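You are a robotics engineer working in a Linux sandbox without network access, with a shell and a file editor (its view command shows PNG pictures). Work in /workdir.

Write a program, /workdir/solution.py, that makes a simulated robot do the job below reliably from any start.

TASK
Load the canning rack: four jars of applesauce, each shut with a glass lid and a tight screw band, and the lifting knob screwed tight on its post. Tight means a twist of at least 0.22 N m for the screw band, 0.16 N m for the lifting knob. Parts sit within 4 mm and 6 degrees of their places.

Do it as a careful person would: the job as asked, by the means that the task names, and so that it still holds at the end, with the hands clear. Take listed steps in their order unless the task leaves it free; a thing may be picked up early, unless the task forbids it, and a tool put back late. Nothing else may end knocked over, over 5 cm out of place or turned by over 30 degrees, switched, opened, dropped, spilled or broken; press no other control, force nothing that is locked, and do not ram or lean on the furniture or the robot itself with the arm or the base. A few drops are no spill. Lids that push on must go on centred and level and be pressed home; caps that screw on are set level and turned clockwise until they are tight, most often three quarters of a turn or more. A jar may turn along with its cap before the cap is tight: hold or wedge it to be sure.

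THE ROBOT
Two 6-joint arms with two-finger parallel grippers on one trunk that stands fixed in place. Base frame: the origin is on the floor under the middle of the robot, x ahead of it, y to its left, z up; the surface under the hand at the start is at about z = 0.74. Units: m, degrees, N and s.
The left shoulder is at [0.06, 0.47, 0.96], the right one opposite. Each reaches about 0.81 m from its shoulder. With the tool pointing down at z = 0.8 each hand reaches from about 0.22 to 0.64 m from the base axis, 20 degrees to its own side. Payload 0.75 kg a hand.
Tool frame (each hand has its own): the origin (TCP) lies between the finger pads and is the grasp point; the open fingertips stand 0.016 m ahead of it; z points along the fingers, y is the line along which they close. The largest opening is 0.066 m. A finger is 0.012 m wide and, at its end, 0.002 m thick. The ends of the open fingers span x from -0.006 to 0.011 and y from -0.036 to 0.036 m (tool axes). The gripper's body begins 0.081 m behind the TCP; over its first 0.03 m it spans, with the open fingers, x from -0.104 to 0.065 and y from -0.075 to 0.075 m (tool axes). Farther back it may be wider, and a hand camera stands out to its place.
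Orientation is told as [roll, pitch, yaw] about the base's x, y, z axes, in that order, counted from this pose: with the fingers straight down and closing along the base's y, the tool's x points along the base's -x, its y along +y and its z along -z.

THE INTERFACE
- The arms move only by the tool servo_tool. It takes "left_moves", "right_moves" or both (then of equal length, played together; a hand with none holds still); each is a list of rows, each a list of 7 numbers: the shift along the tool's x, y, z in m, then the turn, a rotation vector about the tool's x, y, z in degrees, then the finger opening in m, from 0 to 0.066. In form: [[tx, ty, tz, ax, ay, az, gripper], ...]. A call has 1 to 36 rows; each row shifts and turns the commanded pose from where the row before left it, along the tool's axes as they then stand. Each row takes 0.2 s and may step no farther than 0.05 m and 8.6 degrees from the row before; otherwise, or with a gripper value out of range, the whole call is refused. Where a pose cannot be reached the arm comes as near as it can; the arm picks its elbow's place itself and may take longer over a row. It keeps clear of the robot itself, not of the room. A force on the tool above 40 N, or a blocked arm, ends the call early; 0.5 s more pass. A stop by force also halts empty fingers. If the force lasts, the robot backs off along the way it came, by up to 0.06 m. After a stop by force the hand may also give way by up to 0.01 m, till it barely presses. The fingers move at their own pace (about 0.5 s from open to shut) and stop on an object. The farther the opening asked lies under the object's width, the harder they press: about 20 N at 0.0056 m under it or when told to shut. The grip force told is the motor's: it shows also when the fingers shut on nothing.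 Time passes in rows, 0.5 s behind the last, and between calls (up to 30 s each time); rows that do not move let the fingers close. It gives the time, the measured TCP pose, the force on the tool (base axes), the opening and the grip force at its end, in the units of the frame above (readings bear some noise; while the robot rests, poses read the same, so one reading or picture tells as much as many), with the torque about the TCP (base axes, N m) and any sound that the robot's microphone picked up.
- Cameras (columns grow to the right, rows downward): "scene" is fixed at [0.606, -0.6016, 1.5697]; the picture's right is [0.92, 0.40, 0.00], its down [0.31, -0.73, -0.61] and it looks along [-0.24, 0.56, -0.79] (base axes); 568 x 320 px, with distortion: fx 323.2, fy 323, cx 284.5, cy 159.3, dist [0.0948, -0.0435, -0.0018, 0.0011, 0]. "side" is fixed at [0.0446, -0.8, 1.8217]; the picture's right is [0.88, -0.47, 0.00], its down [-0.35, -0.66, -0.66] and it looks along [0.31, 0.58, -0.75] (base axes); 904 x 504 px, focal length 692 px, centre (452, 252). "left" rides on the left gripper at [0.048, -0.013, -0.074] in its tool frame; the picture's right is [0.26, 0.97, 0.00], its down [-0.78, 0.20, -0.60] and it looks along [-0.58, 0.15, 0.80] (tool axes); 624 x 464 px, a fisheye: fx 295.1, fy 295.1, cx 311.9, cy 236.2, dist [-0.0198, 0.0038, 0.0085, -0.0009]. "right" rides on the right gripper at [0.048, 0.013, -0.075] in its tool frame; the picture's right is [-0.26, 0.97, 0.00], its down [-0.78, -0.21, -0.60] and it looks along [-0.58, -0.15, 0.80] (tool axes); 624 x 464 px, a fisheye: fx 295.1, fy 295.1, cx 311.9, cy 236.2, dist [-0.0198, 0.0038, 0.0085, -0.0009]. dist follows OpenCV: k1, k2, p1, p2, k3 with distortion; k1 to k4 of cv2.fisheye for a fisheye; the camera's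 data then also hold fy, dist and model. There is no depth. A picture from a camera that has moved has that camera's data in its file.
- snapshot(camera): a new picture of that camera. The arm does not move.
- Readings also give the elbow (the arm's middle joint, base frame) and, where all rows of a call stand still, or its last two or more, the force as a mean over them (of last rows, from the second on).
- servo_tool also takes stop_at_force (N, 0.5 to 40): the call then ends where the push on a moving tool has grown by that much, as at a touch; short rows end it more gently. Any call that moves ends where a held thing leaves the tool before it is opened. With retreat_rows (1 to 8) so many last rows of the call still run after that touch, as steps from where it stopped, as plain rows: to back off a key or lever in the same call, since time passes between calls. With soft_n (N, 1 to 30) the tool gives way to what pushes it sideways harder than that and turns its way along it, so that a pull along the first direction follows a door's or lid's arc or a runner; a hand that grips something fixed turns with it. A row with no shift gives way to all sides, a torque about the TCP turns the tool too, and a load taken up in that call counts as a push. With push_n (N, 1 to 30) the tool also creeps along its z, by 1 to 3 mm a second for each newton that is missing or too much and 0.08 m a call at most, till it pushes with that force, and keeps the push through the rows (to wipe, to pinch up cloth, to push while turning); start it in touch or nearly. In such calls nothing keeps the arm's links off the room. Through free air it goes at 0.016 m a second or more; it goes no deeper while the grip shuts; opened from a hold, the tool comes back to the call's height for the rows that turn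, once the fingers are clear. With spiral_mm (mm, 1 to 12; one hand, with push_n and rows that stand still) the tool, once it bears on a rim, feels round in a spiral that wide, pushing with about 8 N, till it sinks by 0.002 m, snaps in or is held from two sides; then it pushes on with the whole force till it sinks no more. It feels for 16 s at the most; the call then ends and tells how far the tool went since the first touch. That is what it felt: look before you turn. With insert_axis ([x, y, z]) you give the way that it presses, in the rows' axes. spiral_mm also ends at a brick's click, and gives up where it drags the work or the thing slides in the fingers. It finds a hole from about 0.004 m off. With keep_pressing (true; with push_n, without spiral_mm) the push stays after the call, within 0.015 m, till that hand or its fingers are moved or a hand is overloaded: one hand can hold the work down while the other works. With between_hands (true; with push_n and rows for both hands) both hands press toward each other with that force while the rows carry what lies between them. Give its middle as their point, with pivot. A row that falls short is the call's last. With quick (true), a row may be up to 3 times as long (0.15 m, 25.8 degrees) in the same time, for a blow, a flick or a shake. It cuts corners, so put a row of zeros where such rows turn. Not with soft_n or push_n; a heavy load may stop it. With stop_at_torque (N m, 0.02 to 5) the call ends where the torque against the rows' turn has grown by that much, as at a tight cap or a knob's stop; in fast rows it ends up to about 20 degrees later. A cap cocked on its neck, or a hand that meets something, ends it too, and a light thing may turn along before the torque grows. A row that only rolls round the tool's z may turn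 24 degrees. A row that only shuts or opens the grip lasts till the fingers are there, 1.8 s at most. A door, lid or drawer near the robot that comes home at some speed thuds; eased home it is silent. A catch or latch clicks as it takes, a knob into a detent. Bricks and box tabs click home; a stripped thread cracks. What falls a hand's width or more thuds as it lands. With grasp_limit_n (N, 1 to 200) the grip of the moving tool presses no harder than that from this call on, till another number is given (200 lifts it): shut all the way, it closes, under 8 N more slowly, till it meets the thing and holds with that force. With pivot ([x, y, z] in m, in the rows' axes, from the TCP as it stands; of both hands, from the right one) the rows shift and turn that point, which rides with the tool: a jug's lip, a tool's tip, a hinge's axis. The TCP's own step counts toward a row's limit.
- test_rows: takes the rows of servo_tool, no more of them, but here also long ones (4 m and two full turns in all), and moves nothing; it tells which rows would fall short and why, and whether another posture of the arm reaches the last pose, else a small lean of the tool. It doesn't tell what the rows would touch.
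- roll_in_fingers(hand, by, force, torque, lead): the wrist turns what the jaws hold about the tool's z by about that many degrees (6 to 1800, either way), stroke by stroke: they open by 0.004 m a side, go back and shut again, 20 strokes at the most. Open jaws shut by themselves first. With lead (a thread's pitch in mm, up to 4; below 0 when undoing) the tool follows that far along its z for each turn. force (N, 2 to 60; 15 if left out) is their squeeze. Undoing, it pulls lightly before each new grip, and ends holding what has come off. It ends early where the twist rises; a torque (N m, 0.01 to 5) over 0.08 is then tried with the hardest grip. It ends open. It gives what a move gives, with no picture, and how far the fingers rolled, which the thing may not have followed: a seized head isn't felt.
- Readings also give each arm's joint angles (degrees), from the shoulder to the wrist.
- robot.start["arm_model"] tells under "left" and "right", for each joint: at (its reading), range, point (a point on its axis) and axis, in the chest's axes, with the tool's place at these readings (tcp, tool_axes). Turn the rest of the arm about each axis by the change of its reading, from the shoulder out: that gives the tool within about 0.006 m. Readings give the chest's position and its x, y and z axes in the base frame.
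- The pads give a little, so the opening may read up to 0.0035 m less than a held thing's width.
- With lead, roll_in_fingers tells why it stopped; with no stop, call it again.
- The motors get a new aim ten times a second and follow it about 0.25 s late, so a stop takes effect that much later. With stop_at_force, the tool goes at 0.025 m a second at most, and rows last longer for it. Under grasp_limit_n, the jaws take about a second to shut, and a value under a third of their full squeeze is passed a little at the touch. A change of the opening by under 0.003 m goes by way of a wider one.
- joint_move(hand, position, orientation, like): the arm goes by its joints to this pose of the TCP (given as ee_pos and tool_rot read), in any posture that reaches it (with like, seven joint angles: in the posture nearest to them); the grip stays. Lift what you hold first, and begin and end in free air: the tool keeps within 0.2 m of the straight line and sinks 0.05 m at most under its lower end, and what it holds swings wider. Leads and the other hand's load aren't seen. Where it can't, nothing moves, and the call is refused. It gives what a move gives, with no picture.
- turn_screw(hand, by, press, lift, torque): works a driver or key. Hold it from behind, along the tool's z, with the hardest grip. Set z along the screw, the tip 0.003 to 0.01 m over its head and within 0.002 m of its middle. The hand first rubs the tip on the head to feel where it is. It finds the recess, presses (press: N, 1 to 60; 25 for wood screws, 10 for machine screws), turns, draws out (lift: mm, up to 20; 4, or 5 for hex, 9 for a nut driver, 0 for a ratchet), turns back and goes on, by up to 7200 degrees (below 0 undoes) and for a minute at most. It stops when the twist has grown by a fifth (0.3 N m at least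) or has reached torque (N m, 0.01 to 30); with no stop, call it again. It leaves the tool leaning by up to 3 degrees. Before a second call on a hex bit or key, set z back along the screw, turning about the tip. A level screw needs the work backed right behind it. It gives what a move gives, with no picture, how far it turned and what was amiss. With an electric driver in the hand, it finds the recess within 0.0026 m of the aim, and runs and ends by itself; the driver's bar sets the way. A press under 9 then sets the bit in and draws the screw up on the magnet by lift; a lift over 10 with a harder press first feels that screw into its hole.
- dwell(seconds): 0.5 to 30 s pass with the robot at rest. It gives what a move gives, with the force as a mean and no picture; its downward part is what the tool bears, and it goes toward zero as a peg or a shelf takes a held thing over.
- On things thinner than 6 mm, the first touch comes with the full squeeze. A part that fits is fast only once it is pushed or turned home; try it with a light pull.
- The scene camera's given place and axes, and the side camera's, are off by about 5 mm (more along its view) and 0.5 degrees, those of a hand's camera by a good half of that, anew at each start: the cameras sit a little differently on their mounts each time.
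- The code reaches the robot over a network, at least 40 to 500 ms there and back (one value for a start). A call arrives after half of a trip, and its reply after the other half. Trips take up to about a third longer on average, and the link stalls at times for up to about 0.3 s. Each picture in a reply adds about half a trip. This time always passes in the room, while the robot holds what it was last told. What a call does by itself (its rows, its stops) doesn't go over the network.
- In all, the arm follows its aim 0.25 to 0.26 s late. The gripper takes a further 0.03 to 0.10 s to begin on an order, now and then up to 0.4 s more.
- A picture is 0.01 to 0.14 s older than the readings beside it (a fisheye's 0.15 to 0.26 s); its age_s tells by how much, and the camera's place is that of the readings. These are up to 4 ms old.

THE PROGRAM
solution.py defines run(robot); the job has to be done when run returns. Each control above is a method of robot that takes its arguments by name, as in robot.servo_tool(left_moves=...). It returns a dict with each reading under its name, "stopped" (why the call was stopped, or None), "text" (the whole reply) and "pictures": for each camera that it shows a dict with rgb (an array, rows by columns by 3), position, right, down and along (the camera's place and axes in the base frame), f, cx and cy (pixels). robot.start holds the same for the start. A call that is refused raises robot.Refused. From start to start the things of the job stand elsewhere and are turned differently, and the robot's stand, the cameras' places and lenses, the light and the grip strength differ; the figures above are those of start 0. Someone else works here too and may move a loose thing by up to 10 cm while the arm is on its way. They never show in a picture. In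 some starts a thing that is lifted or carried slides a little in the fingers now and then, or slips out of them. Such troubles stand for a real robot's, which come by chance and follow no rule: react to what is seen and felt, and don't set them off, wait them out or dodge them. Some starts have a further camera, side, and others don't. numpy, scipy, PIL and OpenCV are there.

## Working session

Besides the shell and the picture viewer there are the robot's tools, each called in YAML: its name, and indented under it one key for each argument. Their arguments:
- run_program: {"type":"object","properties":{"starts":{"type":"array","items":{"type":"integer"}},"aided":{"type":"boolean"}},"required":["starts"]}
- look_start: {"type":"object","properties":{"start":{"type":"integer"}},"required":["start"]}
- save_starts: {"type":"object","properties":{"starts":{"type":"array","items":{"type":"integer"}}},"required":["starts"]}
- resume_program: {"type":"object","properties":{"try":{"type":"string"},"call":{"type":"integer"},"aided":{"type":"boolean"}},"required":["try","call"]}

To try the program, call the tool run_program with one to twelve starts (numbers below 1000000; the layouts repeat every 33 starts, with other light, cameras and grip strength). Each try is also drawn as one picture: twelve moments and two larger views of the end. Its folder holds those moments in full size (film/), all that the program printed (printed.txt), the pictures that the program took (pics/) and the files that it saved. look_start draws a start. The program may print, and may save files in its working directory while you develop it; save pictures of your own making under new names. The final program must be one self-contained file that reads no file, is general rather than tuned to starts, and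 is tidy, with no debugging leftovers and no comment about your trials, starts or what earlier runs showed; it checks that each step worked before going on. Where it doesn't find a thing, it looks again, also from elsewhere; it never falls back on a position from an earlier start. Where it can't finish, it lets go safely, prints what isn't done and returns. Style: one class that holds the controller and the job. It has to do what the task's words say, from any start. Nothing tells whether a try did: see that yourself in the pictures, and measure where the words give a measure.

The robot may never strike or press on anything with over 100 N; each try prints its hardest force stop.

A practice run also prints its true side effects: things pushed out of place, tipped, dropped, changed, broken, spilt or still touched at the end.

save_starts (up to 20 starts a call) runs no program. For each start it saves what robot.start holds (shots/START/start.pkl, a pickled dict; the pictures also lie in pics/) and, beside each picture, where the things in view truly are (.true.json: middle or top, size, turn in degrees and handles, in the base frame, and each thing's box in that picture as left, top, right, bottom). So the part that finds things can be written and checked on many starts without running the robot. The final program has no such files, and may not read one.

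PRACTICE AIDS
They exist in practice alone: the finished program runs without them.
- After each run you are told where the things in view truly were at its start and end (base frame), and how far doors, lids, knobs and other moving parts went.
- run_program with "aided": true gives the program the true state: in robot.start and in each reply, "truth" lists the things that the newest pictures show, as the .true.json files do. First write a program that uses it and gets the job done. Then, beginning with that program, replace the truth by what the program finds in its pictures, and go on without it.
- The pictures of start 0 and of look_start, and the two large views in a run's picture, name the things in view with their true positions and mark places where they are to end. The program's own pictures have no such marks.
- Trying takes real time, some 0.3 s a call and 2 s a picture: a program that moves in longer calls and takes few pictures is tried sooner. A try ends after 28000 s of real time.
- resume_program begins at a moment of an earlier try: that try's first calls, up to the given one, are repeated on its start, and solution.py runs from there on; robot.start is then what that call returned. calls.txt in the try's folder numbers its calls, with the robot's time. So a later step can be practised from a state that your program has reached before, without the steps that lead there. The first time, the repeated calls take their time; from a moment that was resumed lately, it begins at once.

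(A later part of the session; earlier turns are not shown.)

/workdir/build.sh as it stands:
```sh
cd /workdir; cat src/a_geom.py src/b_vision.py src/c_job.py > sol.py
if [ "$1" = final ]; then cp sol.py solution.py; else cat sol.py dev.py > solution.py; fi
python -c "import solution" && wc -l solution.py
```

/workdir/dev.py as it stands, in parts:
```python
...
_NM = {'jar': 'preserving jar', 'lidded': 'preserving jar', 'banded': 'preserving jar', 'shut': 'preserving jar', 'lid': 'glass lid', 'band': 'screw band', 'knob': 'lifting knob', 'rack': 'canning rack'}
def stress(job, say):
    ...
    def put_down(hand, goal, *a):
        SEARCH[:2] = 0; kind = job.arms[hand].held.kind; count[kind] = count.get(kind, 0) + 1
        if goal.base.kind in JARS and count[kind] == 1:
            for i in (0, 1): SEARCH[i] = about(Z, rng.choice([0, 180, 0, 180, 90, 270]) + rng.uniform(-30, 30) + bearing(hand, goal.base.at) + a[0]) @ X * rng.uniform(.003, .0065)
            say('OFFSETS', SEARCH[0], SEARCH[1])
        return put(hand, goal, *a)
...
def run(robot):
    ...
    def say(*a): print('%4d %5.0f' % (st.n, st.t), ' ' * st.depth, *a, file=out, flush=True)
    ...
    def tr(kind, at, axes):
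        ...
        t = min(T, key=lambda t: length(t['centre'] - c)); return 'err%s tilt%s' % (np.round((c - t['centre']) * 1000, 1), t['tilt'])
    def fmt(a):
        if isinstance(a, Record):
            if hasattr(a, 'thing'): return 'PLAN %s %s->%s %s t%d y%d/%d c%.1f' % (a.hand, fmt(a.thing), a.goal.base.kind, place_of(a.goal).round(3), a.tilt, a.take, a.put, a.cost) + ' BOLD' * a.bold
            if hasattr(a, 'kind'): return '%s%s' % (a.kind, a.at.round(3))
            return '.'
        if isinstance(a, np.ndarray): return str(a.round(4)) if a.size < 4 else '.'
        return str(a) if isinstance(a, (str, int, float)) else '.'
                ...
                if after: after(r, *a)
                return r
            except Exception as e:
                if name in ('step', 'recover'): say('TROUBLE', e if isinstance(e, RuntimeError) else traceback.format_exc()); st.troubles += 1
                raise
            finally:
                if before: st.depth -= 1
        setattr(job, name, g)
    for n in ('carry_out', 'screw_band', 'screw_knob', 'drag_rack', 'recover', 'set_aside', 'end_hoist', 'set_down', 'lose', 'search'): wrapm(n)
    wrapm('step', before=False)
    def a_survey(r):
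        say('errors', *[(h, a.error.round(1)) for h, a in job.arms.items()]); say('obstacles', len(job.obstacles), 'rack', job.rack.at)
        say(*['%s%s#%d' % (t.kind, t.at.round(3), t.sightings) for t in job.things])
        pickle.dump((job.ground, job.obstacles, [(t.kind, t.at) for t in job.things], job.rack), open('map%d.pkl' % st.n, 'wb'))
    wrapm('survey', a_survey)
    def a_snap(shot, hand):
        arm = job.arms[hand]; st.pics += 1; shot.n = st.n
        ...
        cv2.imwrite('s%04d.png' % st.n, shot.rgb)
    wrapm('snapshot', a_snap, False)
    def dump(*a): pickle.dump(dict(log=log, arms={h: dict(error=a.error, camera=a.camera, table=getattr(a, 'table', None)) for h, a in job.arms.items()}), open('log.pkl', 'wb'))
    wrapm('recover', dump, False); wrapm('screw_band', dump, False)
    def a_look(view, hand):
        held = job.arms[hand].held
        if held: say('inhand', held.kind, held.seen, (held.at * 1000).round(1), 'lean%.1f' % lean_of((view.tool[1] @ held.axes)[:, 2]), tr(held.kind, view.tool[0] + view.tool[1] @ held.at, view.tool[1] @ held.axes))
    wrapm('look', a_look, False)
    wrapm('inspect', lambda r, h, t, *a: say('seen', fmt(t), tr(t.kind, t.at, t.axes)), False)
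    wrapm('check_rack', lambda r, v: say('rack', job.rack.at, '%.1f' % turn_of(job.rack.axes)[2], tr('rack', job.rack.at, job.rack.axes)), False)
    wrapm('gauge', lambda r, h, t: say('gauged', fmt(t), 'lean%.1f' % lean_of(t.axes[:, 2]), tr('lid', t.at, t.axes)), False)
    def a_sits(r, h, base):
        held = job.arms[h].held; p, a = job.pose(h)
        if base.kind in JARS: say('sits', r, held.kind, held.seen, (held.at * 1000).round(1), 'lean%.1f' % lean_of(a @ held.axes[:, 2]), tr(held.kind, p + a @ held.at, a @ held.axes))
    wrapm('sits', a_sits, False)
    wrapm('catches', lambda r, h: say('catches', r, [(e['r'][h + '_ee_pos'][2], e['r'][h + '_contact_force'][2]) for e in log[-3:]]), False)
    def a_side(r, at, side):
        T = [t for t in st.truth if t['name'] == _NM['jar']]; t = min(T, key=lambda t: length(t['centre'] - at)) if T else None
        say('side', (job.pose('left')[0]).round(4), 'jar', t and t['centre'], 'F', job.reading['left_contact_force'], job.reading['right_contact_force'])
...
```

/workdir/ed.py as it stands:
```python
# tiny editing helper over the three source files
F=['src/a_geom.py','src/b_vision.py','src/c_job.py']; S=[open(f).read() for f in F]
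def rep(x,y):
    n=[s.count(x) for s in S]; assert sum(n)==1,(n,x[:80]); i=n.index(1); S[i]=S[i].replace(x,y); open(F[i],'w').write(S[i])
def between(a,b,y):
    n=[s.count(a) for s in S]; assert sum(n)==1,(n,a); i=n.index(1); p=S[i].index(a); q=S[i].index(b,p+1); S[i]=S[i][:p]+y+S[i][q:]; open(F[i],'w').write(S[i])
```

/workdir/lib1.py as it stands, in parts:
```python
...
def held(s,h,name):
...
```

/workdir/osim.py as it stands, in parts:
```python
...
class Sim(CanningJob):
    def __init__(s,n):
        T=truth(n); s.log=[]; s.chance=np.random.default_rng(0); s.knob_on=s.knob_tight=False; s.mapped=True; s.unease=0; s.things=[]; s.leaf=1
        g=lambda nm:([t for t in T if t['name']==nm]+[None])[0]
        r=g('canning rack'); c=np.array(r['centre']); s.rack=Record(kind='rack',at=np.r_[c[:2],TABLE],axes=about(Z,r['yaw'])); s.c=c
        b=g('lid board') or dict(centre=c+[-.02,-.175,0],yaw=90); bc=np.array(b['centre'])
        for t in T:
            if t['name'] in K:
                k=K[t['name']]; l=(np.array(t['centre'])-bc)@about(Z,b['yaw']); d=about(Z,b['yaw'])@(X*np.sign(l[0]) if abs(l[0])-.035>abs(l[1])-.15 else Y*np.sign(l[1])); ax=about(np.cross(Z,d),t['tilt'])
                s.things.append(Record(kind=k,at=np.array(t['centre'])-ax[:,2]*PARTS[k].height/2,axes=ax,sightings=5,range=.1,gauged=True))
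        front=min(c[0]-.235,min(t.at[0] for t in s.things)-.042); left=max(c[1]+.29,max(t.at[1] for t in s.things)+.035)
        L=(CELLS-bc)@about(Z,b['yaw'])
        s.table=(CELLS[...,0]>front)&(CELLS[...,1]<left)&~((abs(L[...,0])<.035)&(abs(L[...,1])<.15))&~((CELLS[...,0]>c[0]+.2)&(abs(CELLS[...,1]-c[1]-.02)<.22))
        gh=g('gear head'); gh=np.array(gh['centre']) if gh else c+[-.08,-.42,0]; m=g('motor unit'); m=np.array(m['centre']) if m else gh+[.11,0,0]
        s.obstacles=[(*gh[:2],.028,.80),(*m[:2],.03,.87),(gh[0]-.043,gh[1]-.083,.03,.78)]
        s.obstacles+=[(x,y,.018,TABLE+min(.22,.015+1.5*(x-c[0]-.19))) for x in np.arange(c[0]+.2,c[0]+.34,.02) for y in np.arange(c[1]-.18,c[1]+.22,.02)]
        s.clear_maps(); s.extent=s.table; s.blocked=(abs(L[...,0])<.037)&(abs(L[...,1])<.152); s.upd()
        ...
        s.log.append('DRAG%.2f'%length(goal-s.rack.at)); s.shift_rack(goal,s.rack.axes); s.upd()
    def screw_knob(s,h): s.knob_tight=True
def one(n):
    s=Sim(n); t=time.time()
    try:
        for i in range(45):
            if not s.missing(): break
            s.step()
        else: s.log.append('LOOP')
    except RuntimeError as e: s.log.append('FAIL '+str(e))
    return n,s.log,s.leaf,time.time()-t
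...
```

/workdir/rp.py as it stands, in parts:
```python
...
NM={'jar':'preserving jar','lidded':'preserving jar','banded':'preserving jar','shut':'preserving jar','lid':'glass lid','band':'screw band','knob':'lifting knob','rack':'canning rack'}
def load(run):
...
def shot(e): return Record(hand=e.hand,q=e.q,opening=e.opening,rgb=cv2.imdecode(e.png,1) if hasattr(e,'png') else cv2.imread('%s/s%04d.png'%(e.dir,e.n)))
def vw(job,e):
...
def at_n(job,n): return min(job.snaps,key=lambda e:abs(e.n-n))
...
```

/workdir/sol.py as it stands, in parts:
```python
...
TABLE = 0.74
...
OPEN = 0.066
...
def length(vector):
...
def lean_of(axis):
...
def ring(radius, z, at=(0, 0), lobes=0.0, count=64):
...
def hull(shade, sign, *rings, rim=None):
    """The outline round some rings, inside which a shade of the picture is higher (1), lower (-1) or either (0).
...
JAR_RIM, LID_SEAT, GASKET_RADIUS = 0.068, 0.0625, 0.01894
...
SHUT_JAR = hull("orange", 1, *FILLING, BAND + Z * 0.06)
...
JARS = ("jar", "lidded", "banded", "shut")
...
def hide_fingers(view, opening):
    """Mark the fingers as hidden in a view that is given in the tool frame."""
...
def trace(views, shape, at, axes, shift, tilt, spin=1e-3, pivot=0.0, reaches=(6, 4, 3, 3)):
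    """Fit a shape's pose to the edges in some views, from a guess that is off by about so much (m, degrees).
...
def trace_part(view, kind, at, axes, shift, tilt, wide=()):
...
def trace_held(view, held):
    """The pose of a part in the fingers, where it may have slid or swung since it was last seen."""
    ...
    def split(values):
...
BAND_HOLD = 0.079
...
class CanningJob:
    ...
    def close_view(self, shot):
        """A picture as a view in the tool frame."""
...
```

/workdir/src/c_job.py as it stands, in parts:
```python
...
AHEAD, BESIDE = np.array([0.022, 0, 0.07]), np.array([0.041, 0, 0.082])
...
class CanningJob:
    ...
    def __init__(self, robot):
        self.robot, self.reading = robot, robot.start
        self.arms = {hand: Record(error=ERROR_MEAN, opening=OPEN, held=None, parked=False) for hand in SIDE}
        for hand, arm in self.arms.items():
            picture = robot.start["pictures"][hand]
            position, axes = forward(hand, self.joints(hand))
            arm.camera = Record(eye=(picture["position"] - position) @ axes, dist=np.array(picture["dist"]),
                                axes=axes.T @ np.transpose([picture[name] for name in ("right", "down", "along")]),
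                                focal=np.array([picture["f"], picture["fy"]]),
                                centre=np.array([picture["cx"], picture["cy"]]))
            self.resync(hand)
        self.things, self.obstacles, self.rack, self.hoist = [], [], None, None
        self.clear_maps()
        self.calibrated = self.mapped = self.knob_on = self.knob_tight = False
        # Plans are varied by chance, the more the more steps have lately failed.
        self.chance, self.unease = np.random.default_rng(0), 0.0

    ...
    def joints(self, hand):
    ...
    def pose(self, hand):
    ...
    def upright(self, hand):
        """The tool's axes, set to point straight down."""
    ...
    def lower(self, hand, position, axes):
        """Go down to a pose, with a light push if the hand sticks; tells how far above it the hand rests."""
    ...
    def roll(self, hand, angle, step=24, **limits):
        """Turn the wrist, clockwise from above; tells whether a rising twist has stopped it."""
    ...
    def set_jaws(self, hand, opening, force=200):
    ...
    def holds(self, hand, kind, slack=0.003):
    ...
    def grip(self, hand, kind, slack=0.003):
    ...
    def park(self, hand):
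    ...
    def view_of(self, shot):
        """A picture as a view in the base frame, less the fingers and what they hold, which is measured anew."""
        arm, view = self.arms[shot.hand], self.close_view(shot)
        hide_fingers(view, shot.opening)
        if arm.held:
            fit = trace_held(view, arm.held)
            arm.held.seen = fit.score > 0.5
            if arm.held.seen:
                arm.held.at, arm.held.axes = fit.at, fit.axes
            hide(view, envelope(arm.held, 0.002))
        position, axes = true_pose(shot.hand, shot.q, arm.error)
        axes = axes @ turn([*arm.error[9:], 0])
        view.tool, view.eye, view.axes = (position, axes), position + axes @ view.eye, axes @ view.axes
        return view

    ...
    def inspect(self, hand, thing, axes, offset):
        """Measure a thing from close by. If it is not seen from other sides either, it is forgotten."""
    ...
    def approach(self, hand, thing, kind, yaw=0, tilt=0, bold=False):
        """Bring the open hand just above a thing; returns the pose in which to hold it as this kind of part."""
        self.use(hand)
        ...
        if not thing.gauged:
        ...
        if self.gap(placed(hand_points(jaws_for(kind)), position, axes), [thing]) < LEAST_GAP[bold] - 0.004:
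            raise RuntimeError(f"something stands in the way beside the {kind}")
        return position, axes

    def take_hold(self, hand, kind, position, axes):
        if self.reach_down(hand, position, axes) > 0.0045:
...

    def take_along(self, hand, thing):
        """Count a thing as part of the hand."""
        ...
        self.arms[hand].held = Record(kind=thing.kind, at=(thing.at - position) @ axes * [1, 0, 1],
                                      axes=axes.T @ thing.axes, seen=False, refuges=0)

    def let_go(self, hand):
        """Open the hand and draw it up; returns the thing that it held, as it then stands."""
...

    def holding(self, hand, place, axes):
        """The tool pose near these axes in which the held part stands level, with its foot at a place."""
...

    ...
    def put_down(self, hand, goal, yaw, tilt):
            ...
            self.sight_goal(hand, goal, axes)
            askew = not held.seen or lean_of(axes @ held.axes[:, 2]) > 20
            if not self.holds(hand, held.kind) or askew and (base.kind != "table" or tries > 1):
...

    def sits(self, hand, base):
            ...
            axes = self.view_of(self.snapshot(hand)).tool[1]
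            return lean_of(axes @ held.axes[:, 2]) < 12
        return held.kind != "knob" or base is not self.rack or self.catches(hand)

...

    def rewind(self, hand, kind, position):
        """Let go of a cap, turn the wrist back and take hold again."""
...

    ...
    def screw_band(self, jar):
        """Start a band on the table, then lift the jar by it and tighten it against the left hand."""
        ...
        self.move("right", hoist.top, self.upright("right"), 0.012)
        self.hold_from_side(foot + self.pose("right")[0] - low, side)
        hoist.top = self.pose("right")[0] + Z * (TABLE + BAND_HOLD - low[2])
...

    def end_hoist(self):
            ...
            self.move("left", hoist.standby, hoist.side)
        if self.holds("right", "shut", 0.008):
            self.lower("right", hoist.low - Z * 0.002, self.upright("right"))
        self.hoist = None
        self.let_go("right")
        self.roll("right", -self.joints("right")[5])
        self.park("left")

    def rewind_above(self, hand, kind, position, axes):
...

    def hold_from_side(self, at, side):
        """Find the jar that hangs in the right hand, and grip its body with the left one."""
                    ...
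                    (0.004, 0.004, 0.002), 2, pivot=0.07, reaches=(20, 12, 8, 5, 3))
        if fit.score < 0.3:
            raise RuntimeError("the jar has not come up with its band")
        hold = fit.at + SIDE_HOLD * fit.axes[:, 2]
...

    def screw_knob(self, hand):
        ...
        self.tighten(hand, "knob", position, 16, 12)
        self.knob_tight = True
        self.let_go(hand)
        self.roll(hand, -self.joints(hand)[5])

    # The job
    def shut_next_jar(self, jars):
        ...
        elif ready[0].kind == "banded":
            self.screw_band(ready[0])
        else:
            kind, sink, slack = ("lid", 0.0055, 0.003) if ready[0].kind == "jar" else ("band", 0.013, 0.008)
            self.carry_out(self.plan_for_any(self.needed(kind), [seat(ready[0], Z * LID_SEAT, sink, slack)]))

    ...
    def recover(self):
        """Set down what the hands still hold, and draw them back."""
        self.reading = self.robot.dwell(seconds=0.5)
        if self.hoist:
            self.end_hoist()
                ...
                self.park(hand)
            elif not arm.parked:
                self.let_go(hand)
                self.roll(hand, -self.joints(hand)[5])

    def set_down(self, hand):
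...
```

View /workdir/v/m.png

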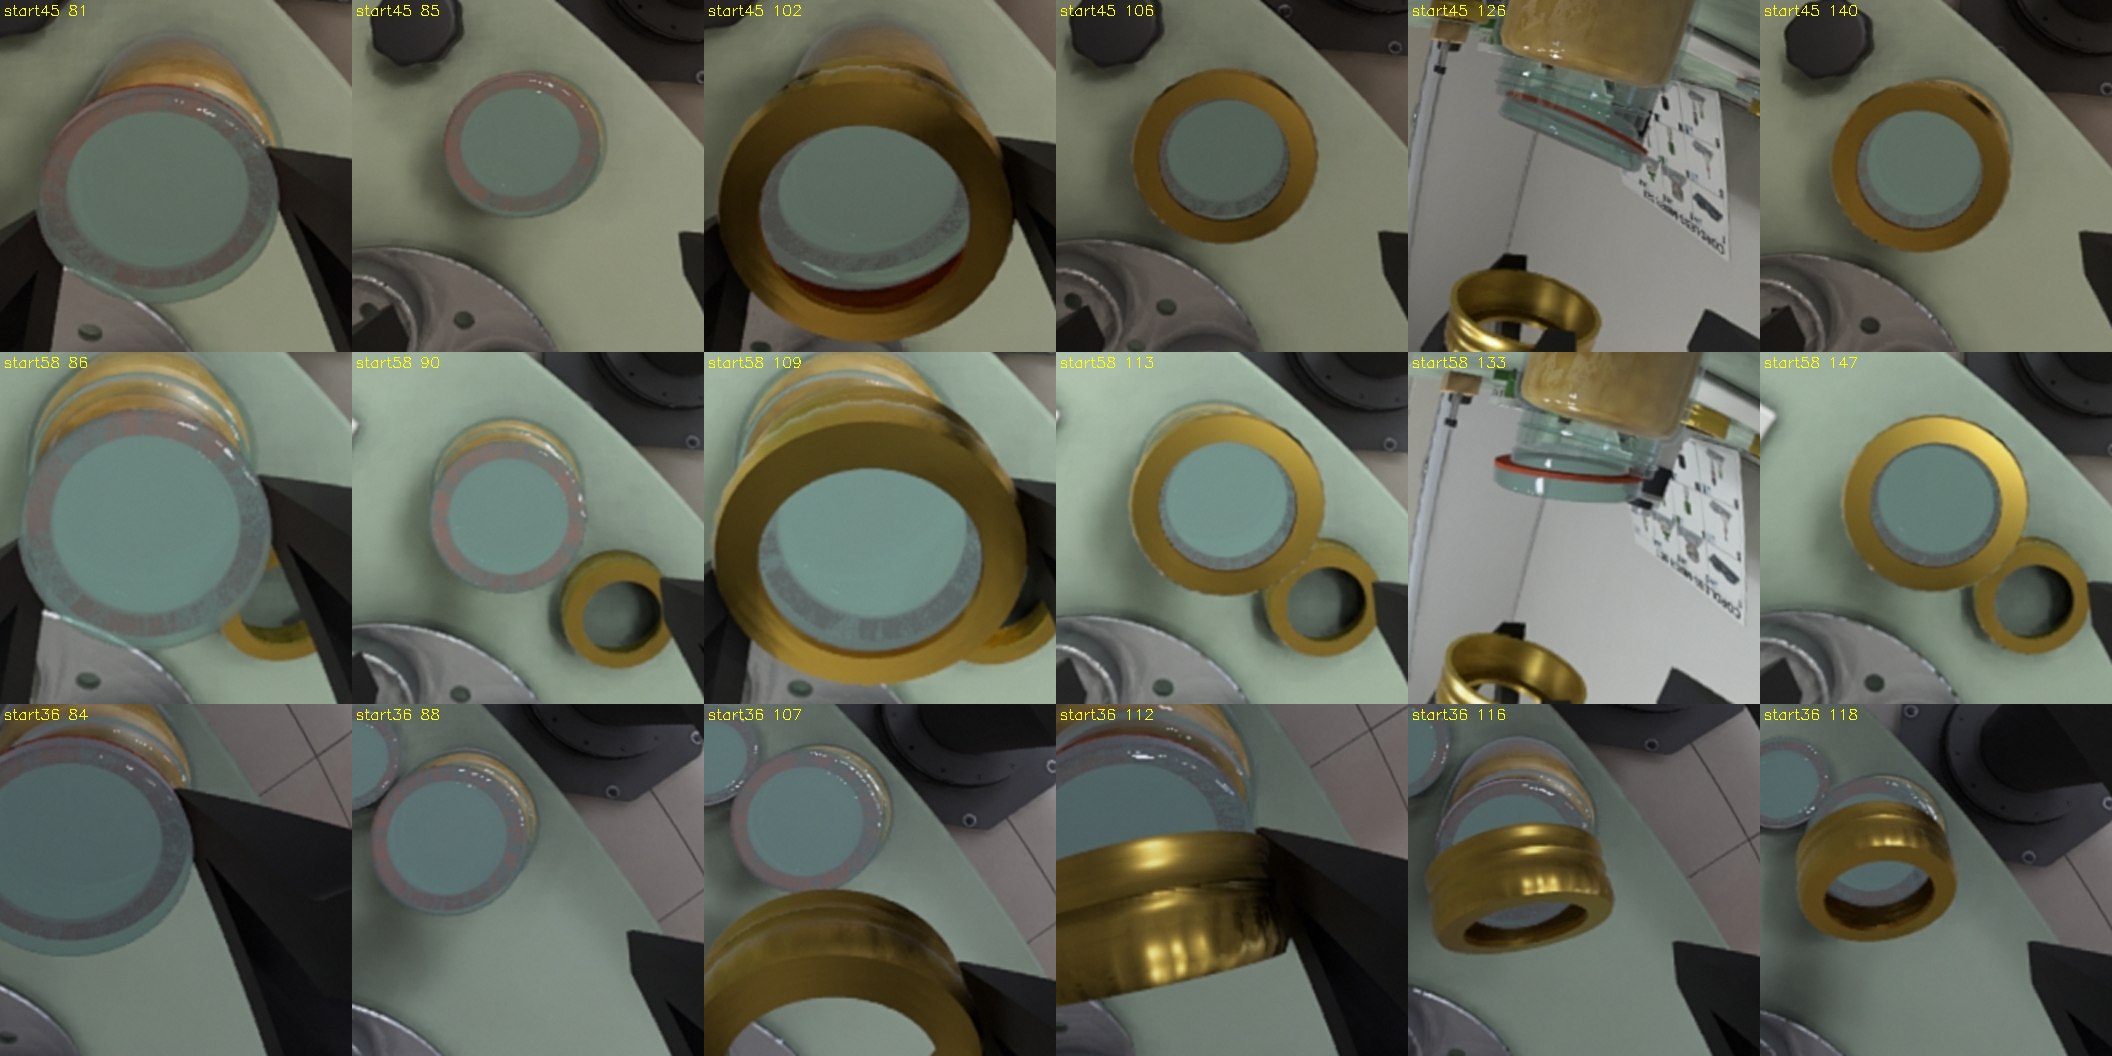

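```bash
cd /workdir && cat > t53.py <<'E'
from rp import *
import os,re
for f in sorted(glob.glob('runs/032_start*/log.pkl')):
    run=f.split('/')[1]; job=load(run)
    for l in open(f'runs/{run}/ev.txt'):
        if ' sits ' in l:
            e=at_n(job,int(l.split()[0])); h=Record(**e.held); v=job.close_view(shot(e)); hide_fingers(v,e.opening)
            f0=trace_part(v,h.kind,h.at,h.axes,(0.003,0.0007,0.003),4,(16,10)); f1=trace_held(v,h)
            o='%s %d %s plain %.2f d%.1f rot%.0f held %.2f'%(run[4:],e.n,h.kind,f0.score,length(f0.at-h.at)*1000,lean_of(h.axes.T@f0.axes[:,2]),f1.score)
            if h.kind=='band':
                f2=trace([v],[hull('orange',-1,ring(.0198,.0205))],h.at,h.axes,(0.003,0.0007,0.003),4,pivot=.012,reaches=(16,10,8,5,3,3))
                o+=' hole %.2f rot%.0f'%(f2.score,lean_of(h.axes.T@f2.axes[:,2]))
            print(o,l.split()[-1])
S=[]
for f in sorted(glob.glob('runs/03[012]_start*/log.pkl')):
    run=f.split('/')[1]; job=load(run)
    for e in job.snaps:
        if e.hand=='left' and e.q[4]<0 and e.truth:
            v=vw(job,e); p=e.other[0]; at=p-Z*BAND_HOLD
            fit=trace([v],[SHUT_JAR],at,np.eye(3),(0.004,0.004,0.002),2,pivot=0.07,reaches=(20,12,8,5,3))
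            up=any(t['name']==NM['jar'] and t['centre'][2]>.79 for t in e.truth); S.append((up,round(fit.score,2)))
print(sorted(S))
E
python t53.py | sed 's/np.float64//g'
```

```text
start35 97 lid plain 0.93 d0.5 rot2 held 0.93 tilt1
start35 127 band plain 0.92 d0.3 rot0 held 0.92 hole 1.00 rot5 tilt0
start36 84 lid plain 0.94 d0.3 rot1 held 0.94 tilt0
start36 112 band plain 0.39 d5.4 rot3 held 0.50 hole 0.03 rot0 tilt42
start36 204 lid plain 0.99 d0.1 rot1 held 0.99 tilt2
start36 226 band plain 0.92 d0.3 rot0 held 0.92 hole 1.00 rot4 tilt1
start39 96 lid plain 0.98 d0.1 rot1 held 0.98 tilt1
start39 117 band plain 0.95 d0.5 rot1 held 0.95 hole 1.00 rot5 tilt1
start44 92 lid plain 0.97 d0.1 rot0 held 0.97 tilt1
start44 132 band plain 0.98 d0.6 rot0 held 0.98 hole 0.99 rot7 tilt0
start45 81 lid plain 0.91 d0.6 rot3 held 0.91 tilt2
start45 102 band plain 1.00 d0.8 rot6 held 1.00 hole 0.89 rot4 tilt9
start46 102 lid plain 0.80 d0.3 rot0 held 0.80 tilt1
start46 124 band plain 0.22 d1.5 rot1 held 1.00 hole 0.05 rot0 tilt36
start46 210 band plain 1.00 d0.8 rot1 held 1.00 hole 1.00 rot4 tilt0
start49 103 lid plain 0.91 d0.1 rot0 held 0.91 tilt1
start49 142 band plain 0.93 d0.2 rot0 held 0.93 hole 1.00 rot6 tilt0
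start51 80 lid plain 0.94 d0.4 rot1 held 0.94 tilt1
start51 100 band plain 0.87 d1.0 rot6 held 0.87 hole 1.00 rot3 tilt8
start55 108 lid plain 0.96 d0.1 rot0 held 0.96 tilt1
start55 129 band plain 0.96 d0.3 rot0 held 0.96 hole 1.00 rot5 tilt2
start57 90 lid plain 0.94 d0.2 rot0 held 0.94 tilt2
start57 125 band plain 0.98 d0.8 rot1 held 0.98 hole 1.00 rot6 tilt1
start58 86 lid plain 0.89 d1.4 rot7 held 0.89 tilt10
start58 109 band plain 0.86 d0.8 rot2 held 0.86 hole 1.00 rot6 tilt3
start58 201 band plain 1.00 d0.2 rot0 held 1.00 hole 1.00 rot3 tilt1
start60 82 lid plain 0.86 d0.2 rot1 held 0.86 tilt0
start60 103 band plain 1.00 d2.2 rot2 held 1.00 hole 1.00 rot5 tilt1
[(False, (0.16)), (False, (0.2)), (False, (0.24)), (True, (0.44)), (True, (0.46)), (True, (0.51)), (True, (0.52)), (True, (0.53)), (True, (0.53)), (True, (0.54)), (True, (0.54)), (True, (0.54)), (True, (0.54)), (True, (0.54)), (True, (0.54)), (True, (0.55)), (True, (0.55)), (True, (0.55)), (True, (0.55)), (True, (0.56)), (True, (0.56)), (True, (0.56)), (True, (0.56)), (True, (0.56)), (True, (0.57)), (True, (0.57)), (True, (0.57)), (True, (0.57)), (True, (0.58)), (True, (0.58)), (True, (0.58)), (True, (0.58)), (True, (0.58)), (True, (0.58)), (True, (0.59)), (True, (0.59)), (True, (0.59)), (True, (0.59)), (True, (0.59)), (True, (0.59)), (True, (0.59)), (True, (0.59)), (True, (0.6)), (True, (0.6)), (True, (0.6)), (True, (0.6)), (True, (0.61)), (True, (0.61)), (True, (0.61)), (True, (0.61)), (True, (0.61)), (True, (0.61)), (True, (0.62)), (True, (0.62)), (True, (0.62)), (True, (0.62)), (True, (0.62)), (True, (0.62)), (True, (0.63)), (True, (0.63)), (True, (0.64)), (True, (0.64)), (True, (0.64)), (True, (0.64)), (True, (0.64)), (True, (0.65)), (True, (0.65)), (True, (0.66)), (True, (0.67))]
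```

```bash
cd /workdir && python - <<'E'
from ed import *
rep('''            arm.held.seen = fit.score > 0.5
            if arm.held.seen:
                arm.held.at''','''            arm.held.score = fit.score
            if fit.score > 0.5:
                arm.held.at''')
rep('seen=False, refuges=0','score=0.0, refuges=0')
rep('askew = not held.seen or','askew = held.score <= 0.5 or')
rep('''            return lean_of(axes @ held.axes[:, 2]) < 12
''','''            return held.score > 0.65 and lean_of(axes @ held.axes[:, 2]) < 12
''')
rep('''    def rewind(self, hand, kind, position):''','''    def square_lid(self, jar):
        """Pinch a lid and its jar's neck together, crosswise, so that a lid which rests on the rim drops in."""
        position, axes = self.approach("right", jar, "shut", self.chance.uniform(20, 70))
        self.take_hold("right", "lid", np.append(position[:2], TABLE + BAND_HOLD), axes, 0.007)
        self.set_jaws("right", OPEN)
        self.roll("right", 90)
        self.grip("right", "lid", 0.007)
        self.let_go("right")
        self.inspect("right", jar, self.upright("right"), AHEAD)
        self.squared = jar

    def rewind(self, hand, kind, position):''')
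rep('''    def take_hold(self, hand, kind, position, axes):''','''    def take_hold(self, hand, kind, position, axes, slack=0.003):''')
rep('''beside the {kind}")
        self.grip(hand, kind)''','''beside the {kind}")
        self.grip(hand, kind, slack)''')
rep('self.things, self.obstacles, self.rack, self.hoist = [], [], None, None','''self.things, self.obstacles = [], []
        self.rack = self.hoist = self.squared = None''')
rep('''            self.screw_band(ready[0])
''','''            self.screw_band(ready[0])
        elif ready[0].kind == "lidded" and ready[0] is not self.squared:
            self.square_lid(ready[0])
''')
rep('''        self.reading = self.robot.dwell(seconds=0.5)
''','''        self.reading, self.squared = self.robot.dwell(seconds=0.5), None
''')
rep('''        if self.holds("right", "shut", 0.008):
            self.lower("right", hoist.low - Z * 0.002, self.upright("right"))
        self.hoist = None
        self.let_go("right")
        self.roll("right", -self.joints("right")[5])
        self.park("left")
''','''        if not self.arms["right"].held:
            if self.holds("right", "shut", 0.008):
                self.lower("right", hoist.low - Z * 0.002, self.upright("right"))
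            self.withdraw("right")
        self.hoist = None
        self.park("left")
''')
rep('''            elif not arm.parked:
                self.let_go(hand)
                self.roll(hand, -self.joints(hand)[5])
''','''            elif not arm.parked:
                self.withdraw(hand)
''')
rep('''        self.knob_tight = True
        self.let_go(hand)
        self.roll(hand, -self.joints(hand)[5])
''','''        self.knob_tight = True
        self.withdraw(hand)
''')
rep('''    def holding(self, hand, place, axes):''','''    def withdraw(self, hand):
        self.let_go(hand)
        self.roll(hand, -self.joints(hand)[5])

    def holding(self, hand, place, axes):''')
rep('self.hold_from_side(foot + self.pose("right")[0] - low, side)','self.hold_from_side(jar, foot + self.pose("right")[0] - low, side)')
rep('def hold_from_side(self, at, side):','def hold_from_side(self, jar, at, side):')
rep('''        if fit.score < 0.3:
            raise RuntimeError("the jar has not come up''','''        if fit.score < 0.34:
            jar.kind = "lidded"
            self.take_along("right", Record(kind="band", at=at + Z * LID_SEAT, axes=np.eye(3)))
            raise RuntimeError("the jar has not come up''')
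s=open('dev.py').read()
s=s.replace('held.seen','"%.2f" % held.score').replace('def a_side(r, at, side)','def a_side(r, jar, at, side)').replace("'lose', 'search')","'lose', 'search', 'square_lid')")
s=s.replace("say('seen', fmt(t), tr(t.kind, t.at, t.axes))","say('seen', fmt(t), tr(t.kind, t.at, t.axes), caps(t))")
s=s.replace("    def fmt(a):","""    def caps(t):
        J = [u for u in st.truth if u['name'] == _NM['jar'] and length((u['centre'] - t.at)[:2]) < .02]
        return J and t.kind in JARS and ' '.join('%s%s/%d' % (u['name'][6:], ((np.array(u['centre']) - J[0]['centre']) * 1000).round().astype(int), u['tilt']) for u in st.truth if u is not J[0] and length((u['centre'] - t.at)[:2]) < .02 and 'rack' not in u['name']) or ''
    def fmt(a):""")
s=s.replace("rng.uniform(.003, .0065)","rng.uniform(.004, .0065)")
open('dev.py','w').write(s)
E
sed -i 's/    def screw_knob(s,h)/    def square_lid(s,j): s.squared=j\n    def screw_knob(s,h)/; s/s.unease=0; s.things=\[\]/s.unease=0; s.squared=None; s.things=[]/' osim.py; sed -i 's/for i in range(45)/for i in range(55)/' osim.py; python osim.py 0 5; sh build.sh; grep -n "held.seen\|\.seen" src/c_job.py
```

```text
0 23 leaf0.092 1s shut>RL40 shut>RR40 DRAG0.13 knob>TR0 h 7
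5 22 leaf0.064 3s DRAG0.02 h 12
1851 solution.py
488:        if fit.score > 0.47 and fit.seen > 0.2 and not (held and held.kind in JARS):
490:        if fit.score < 0.3 and fit.seen > 0.4 or self.misses_rack(view):
```

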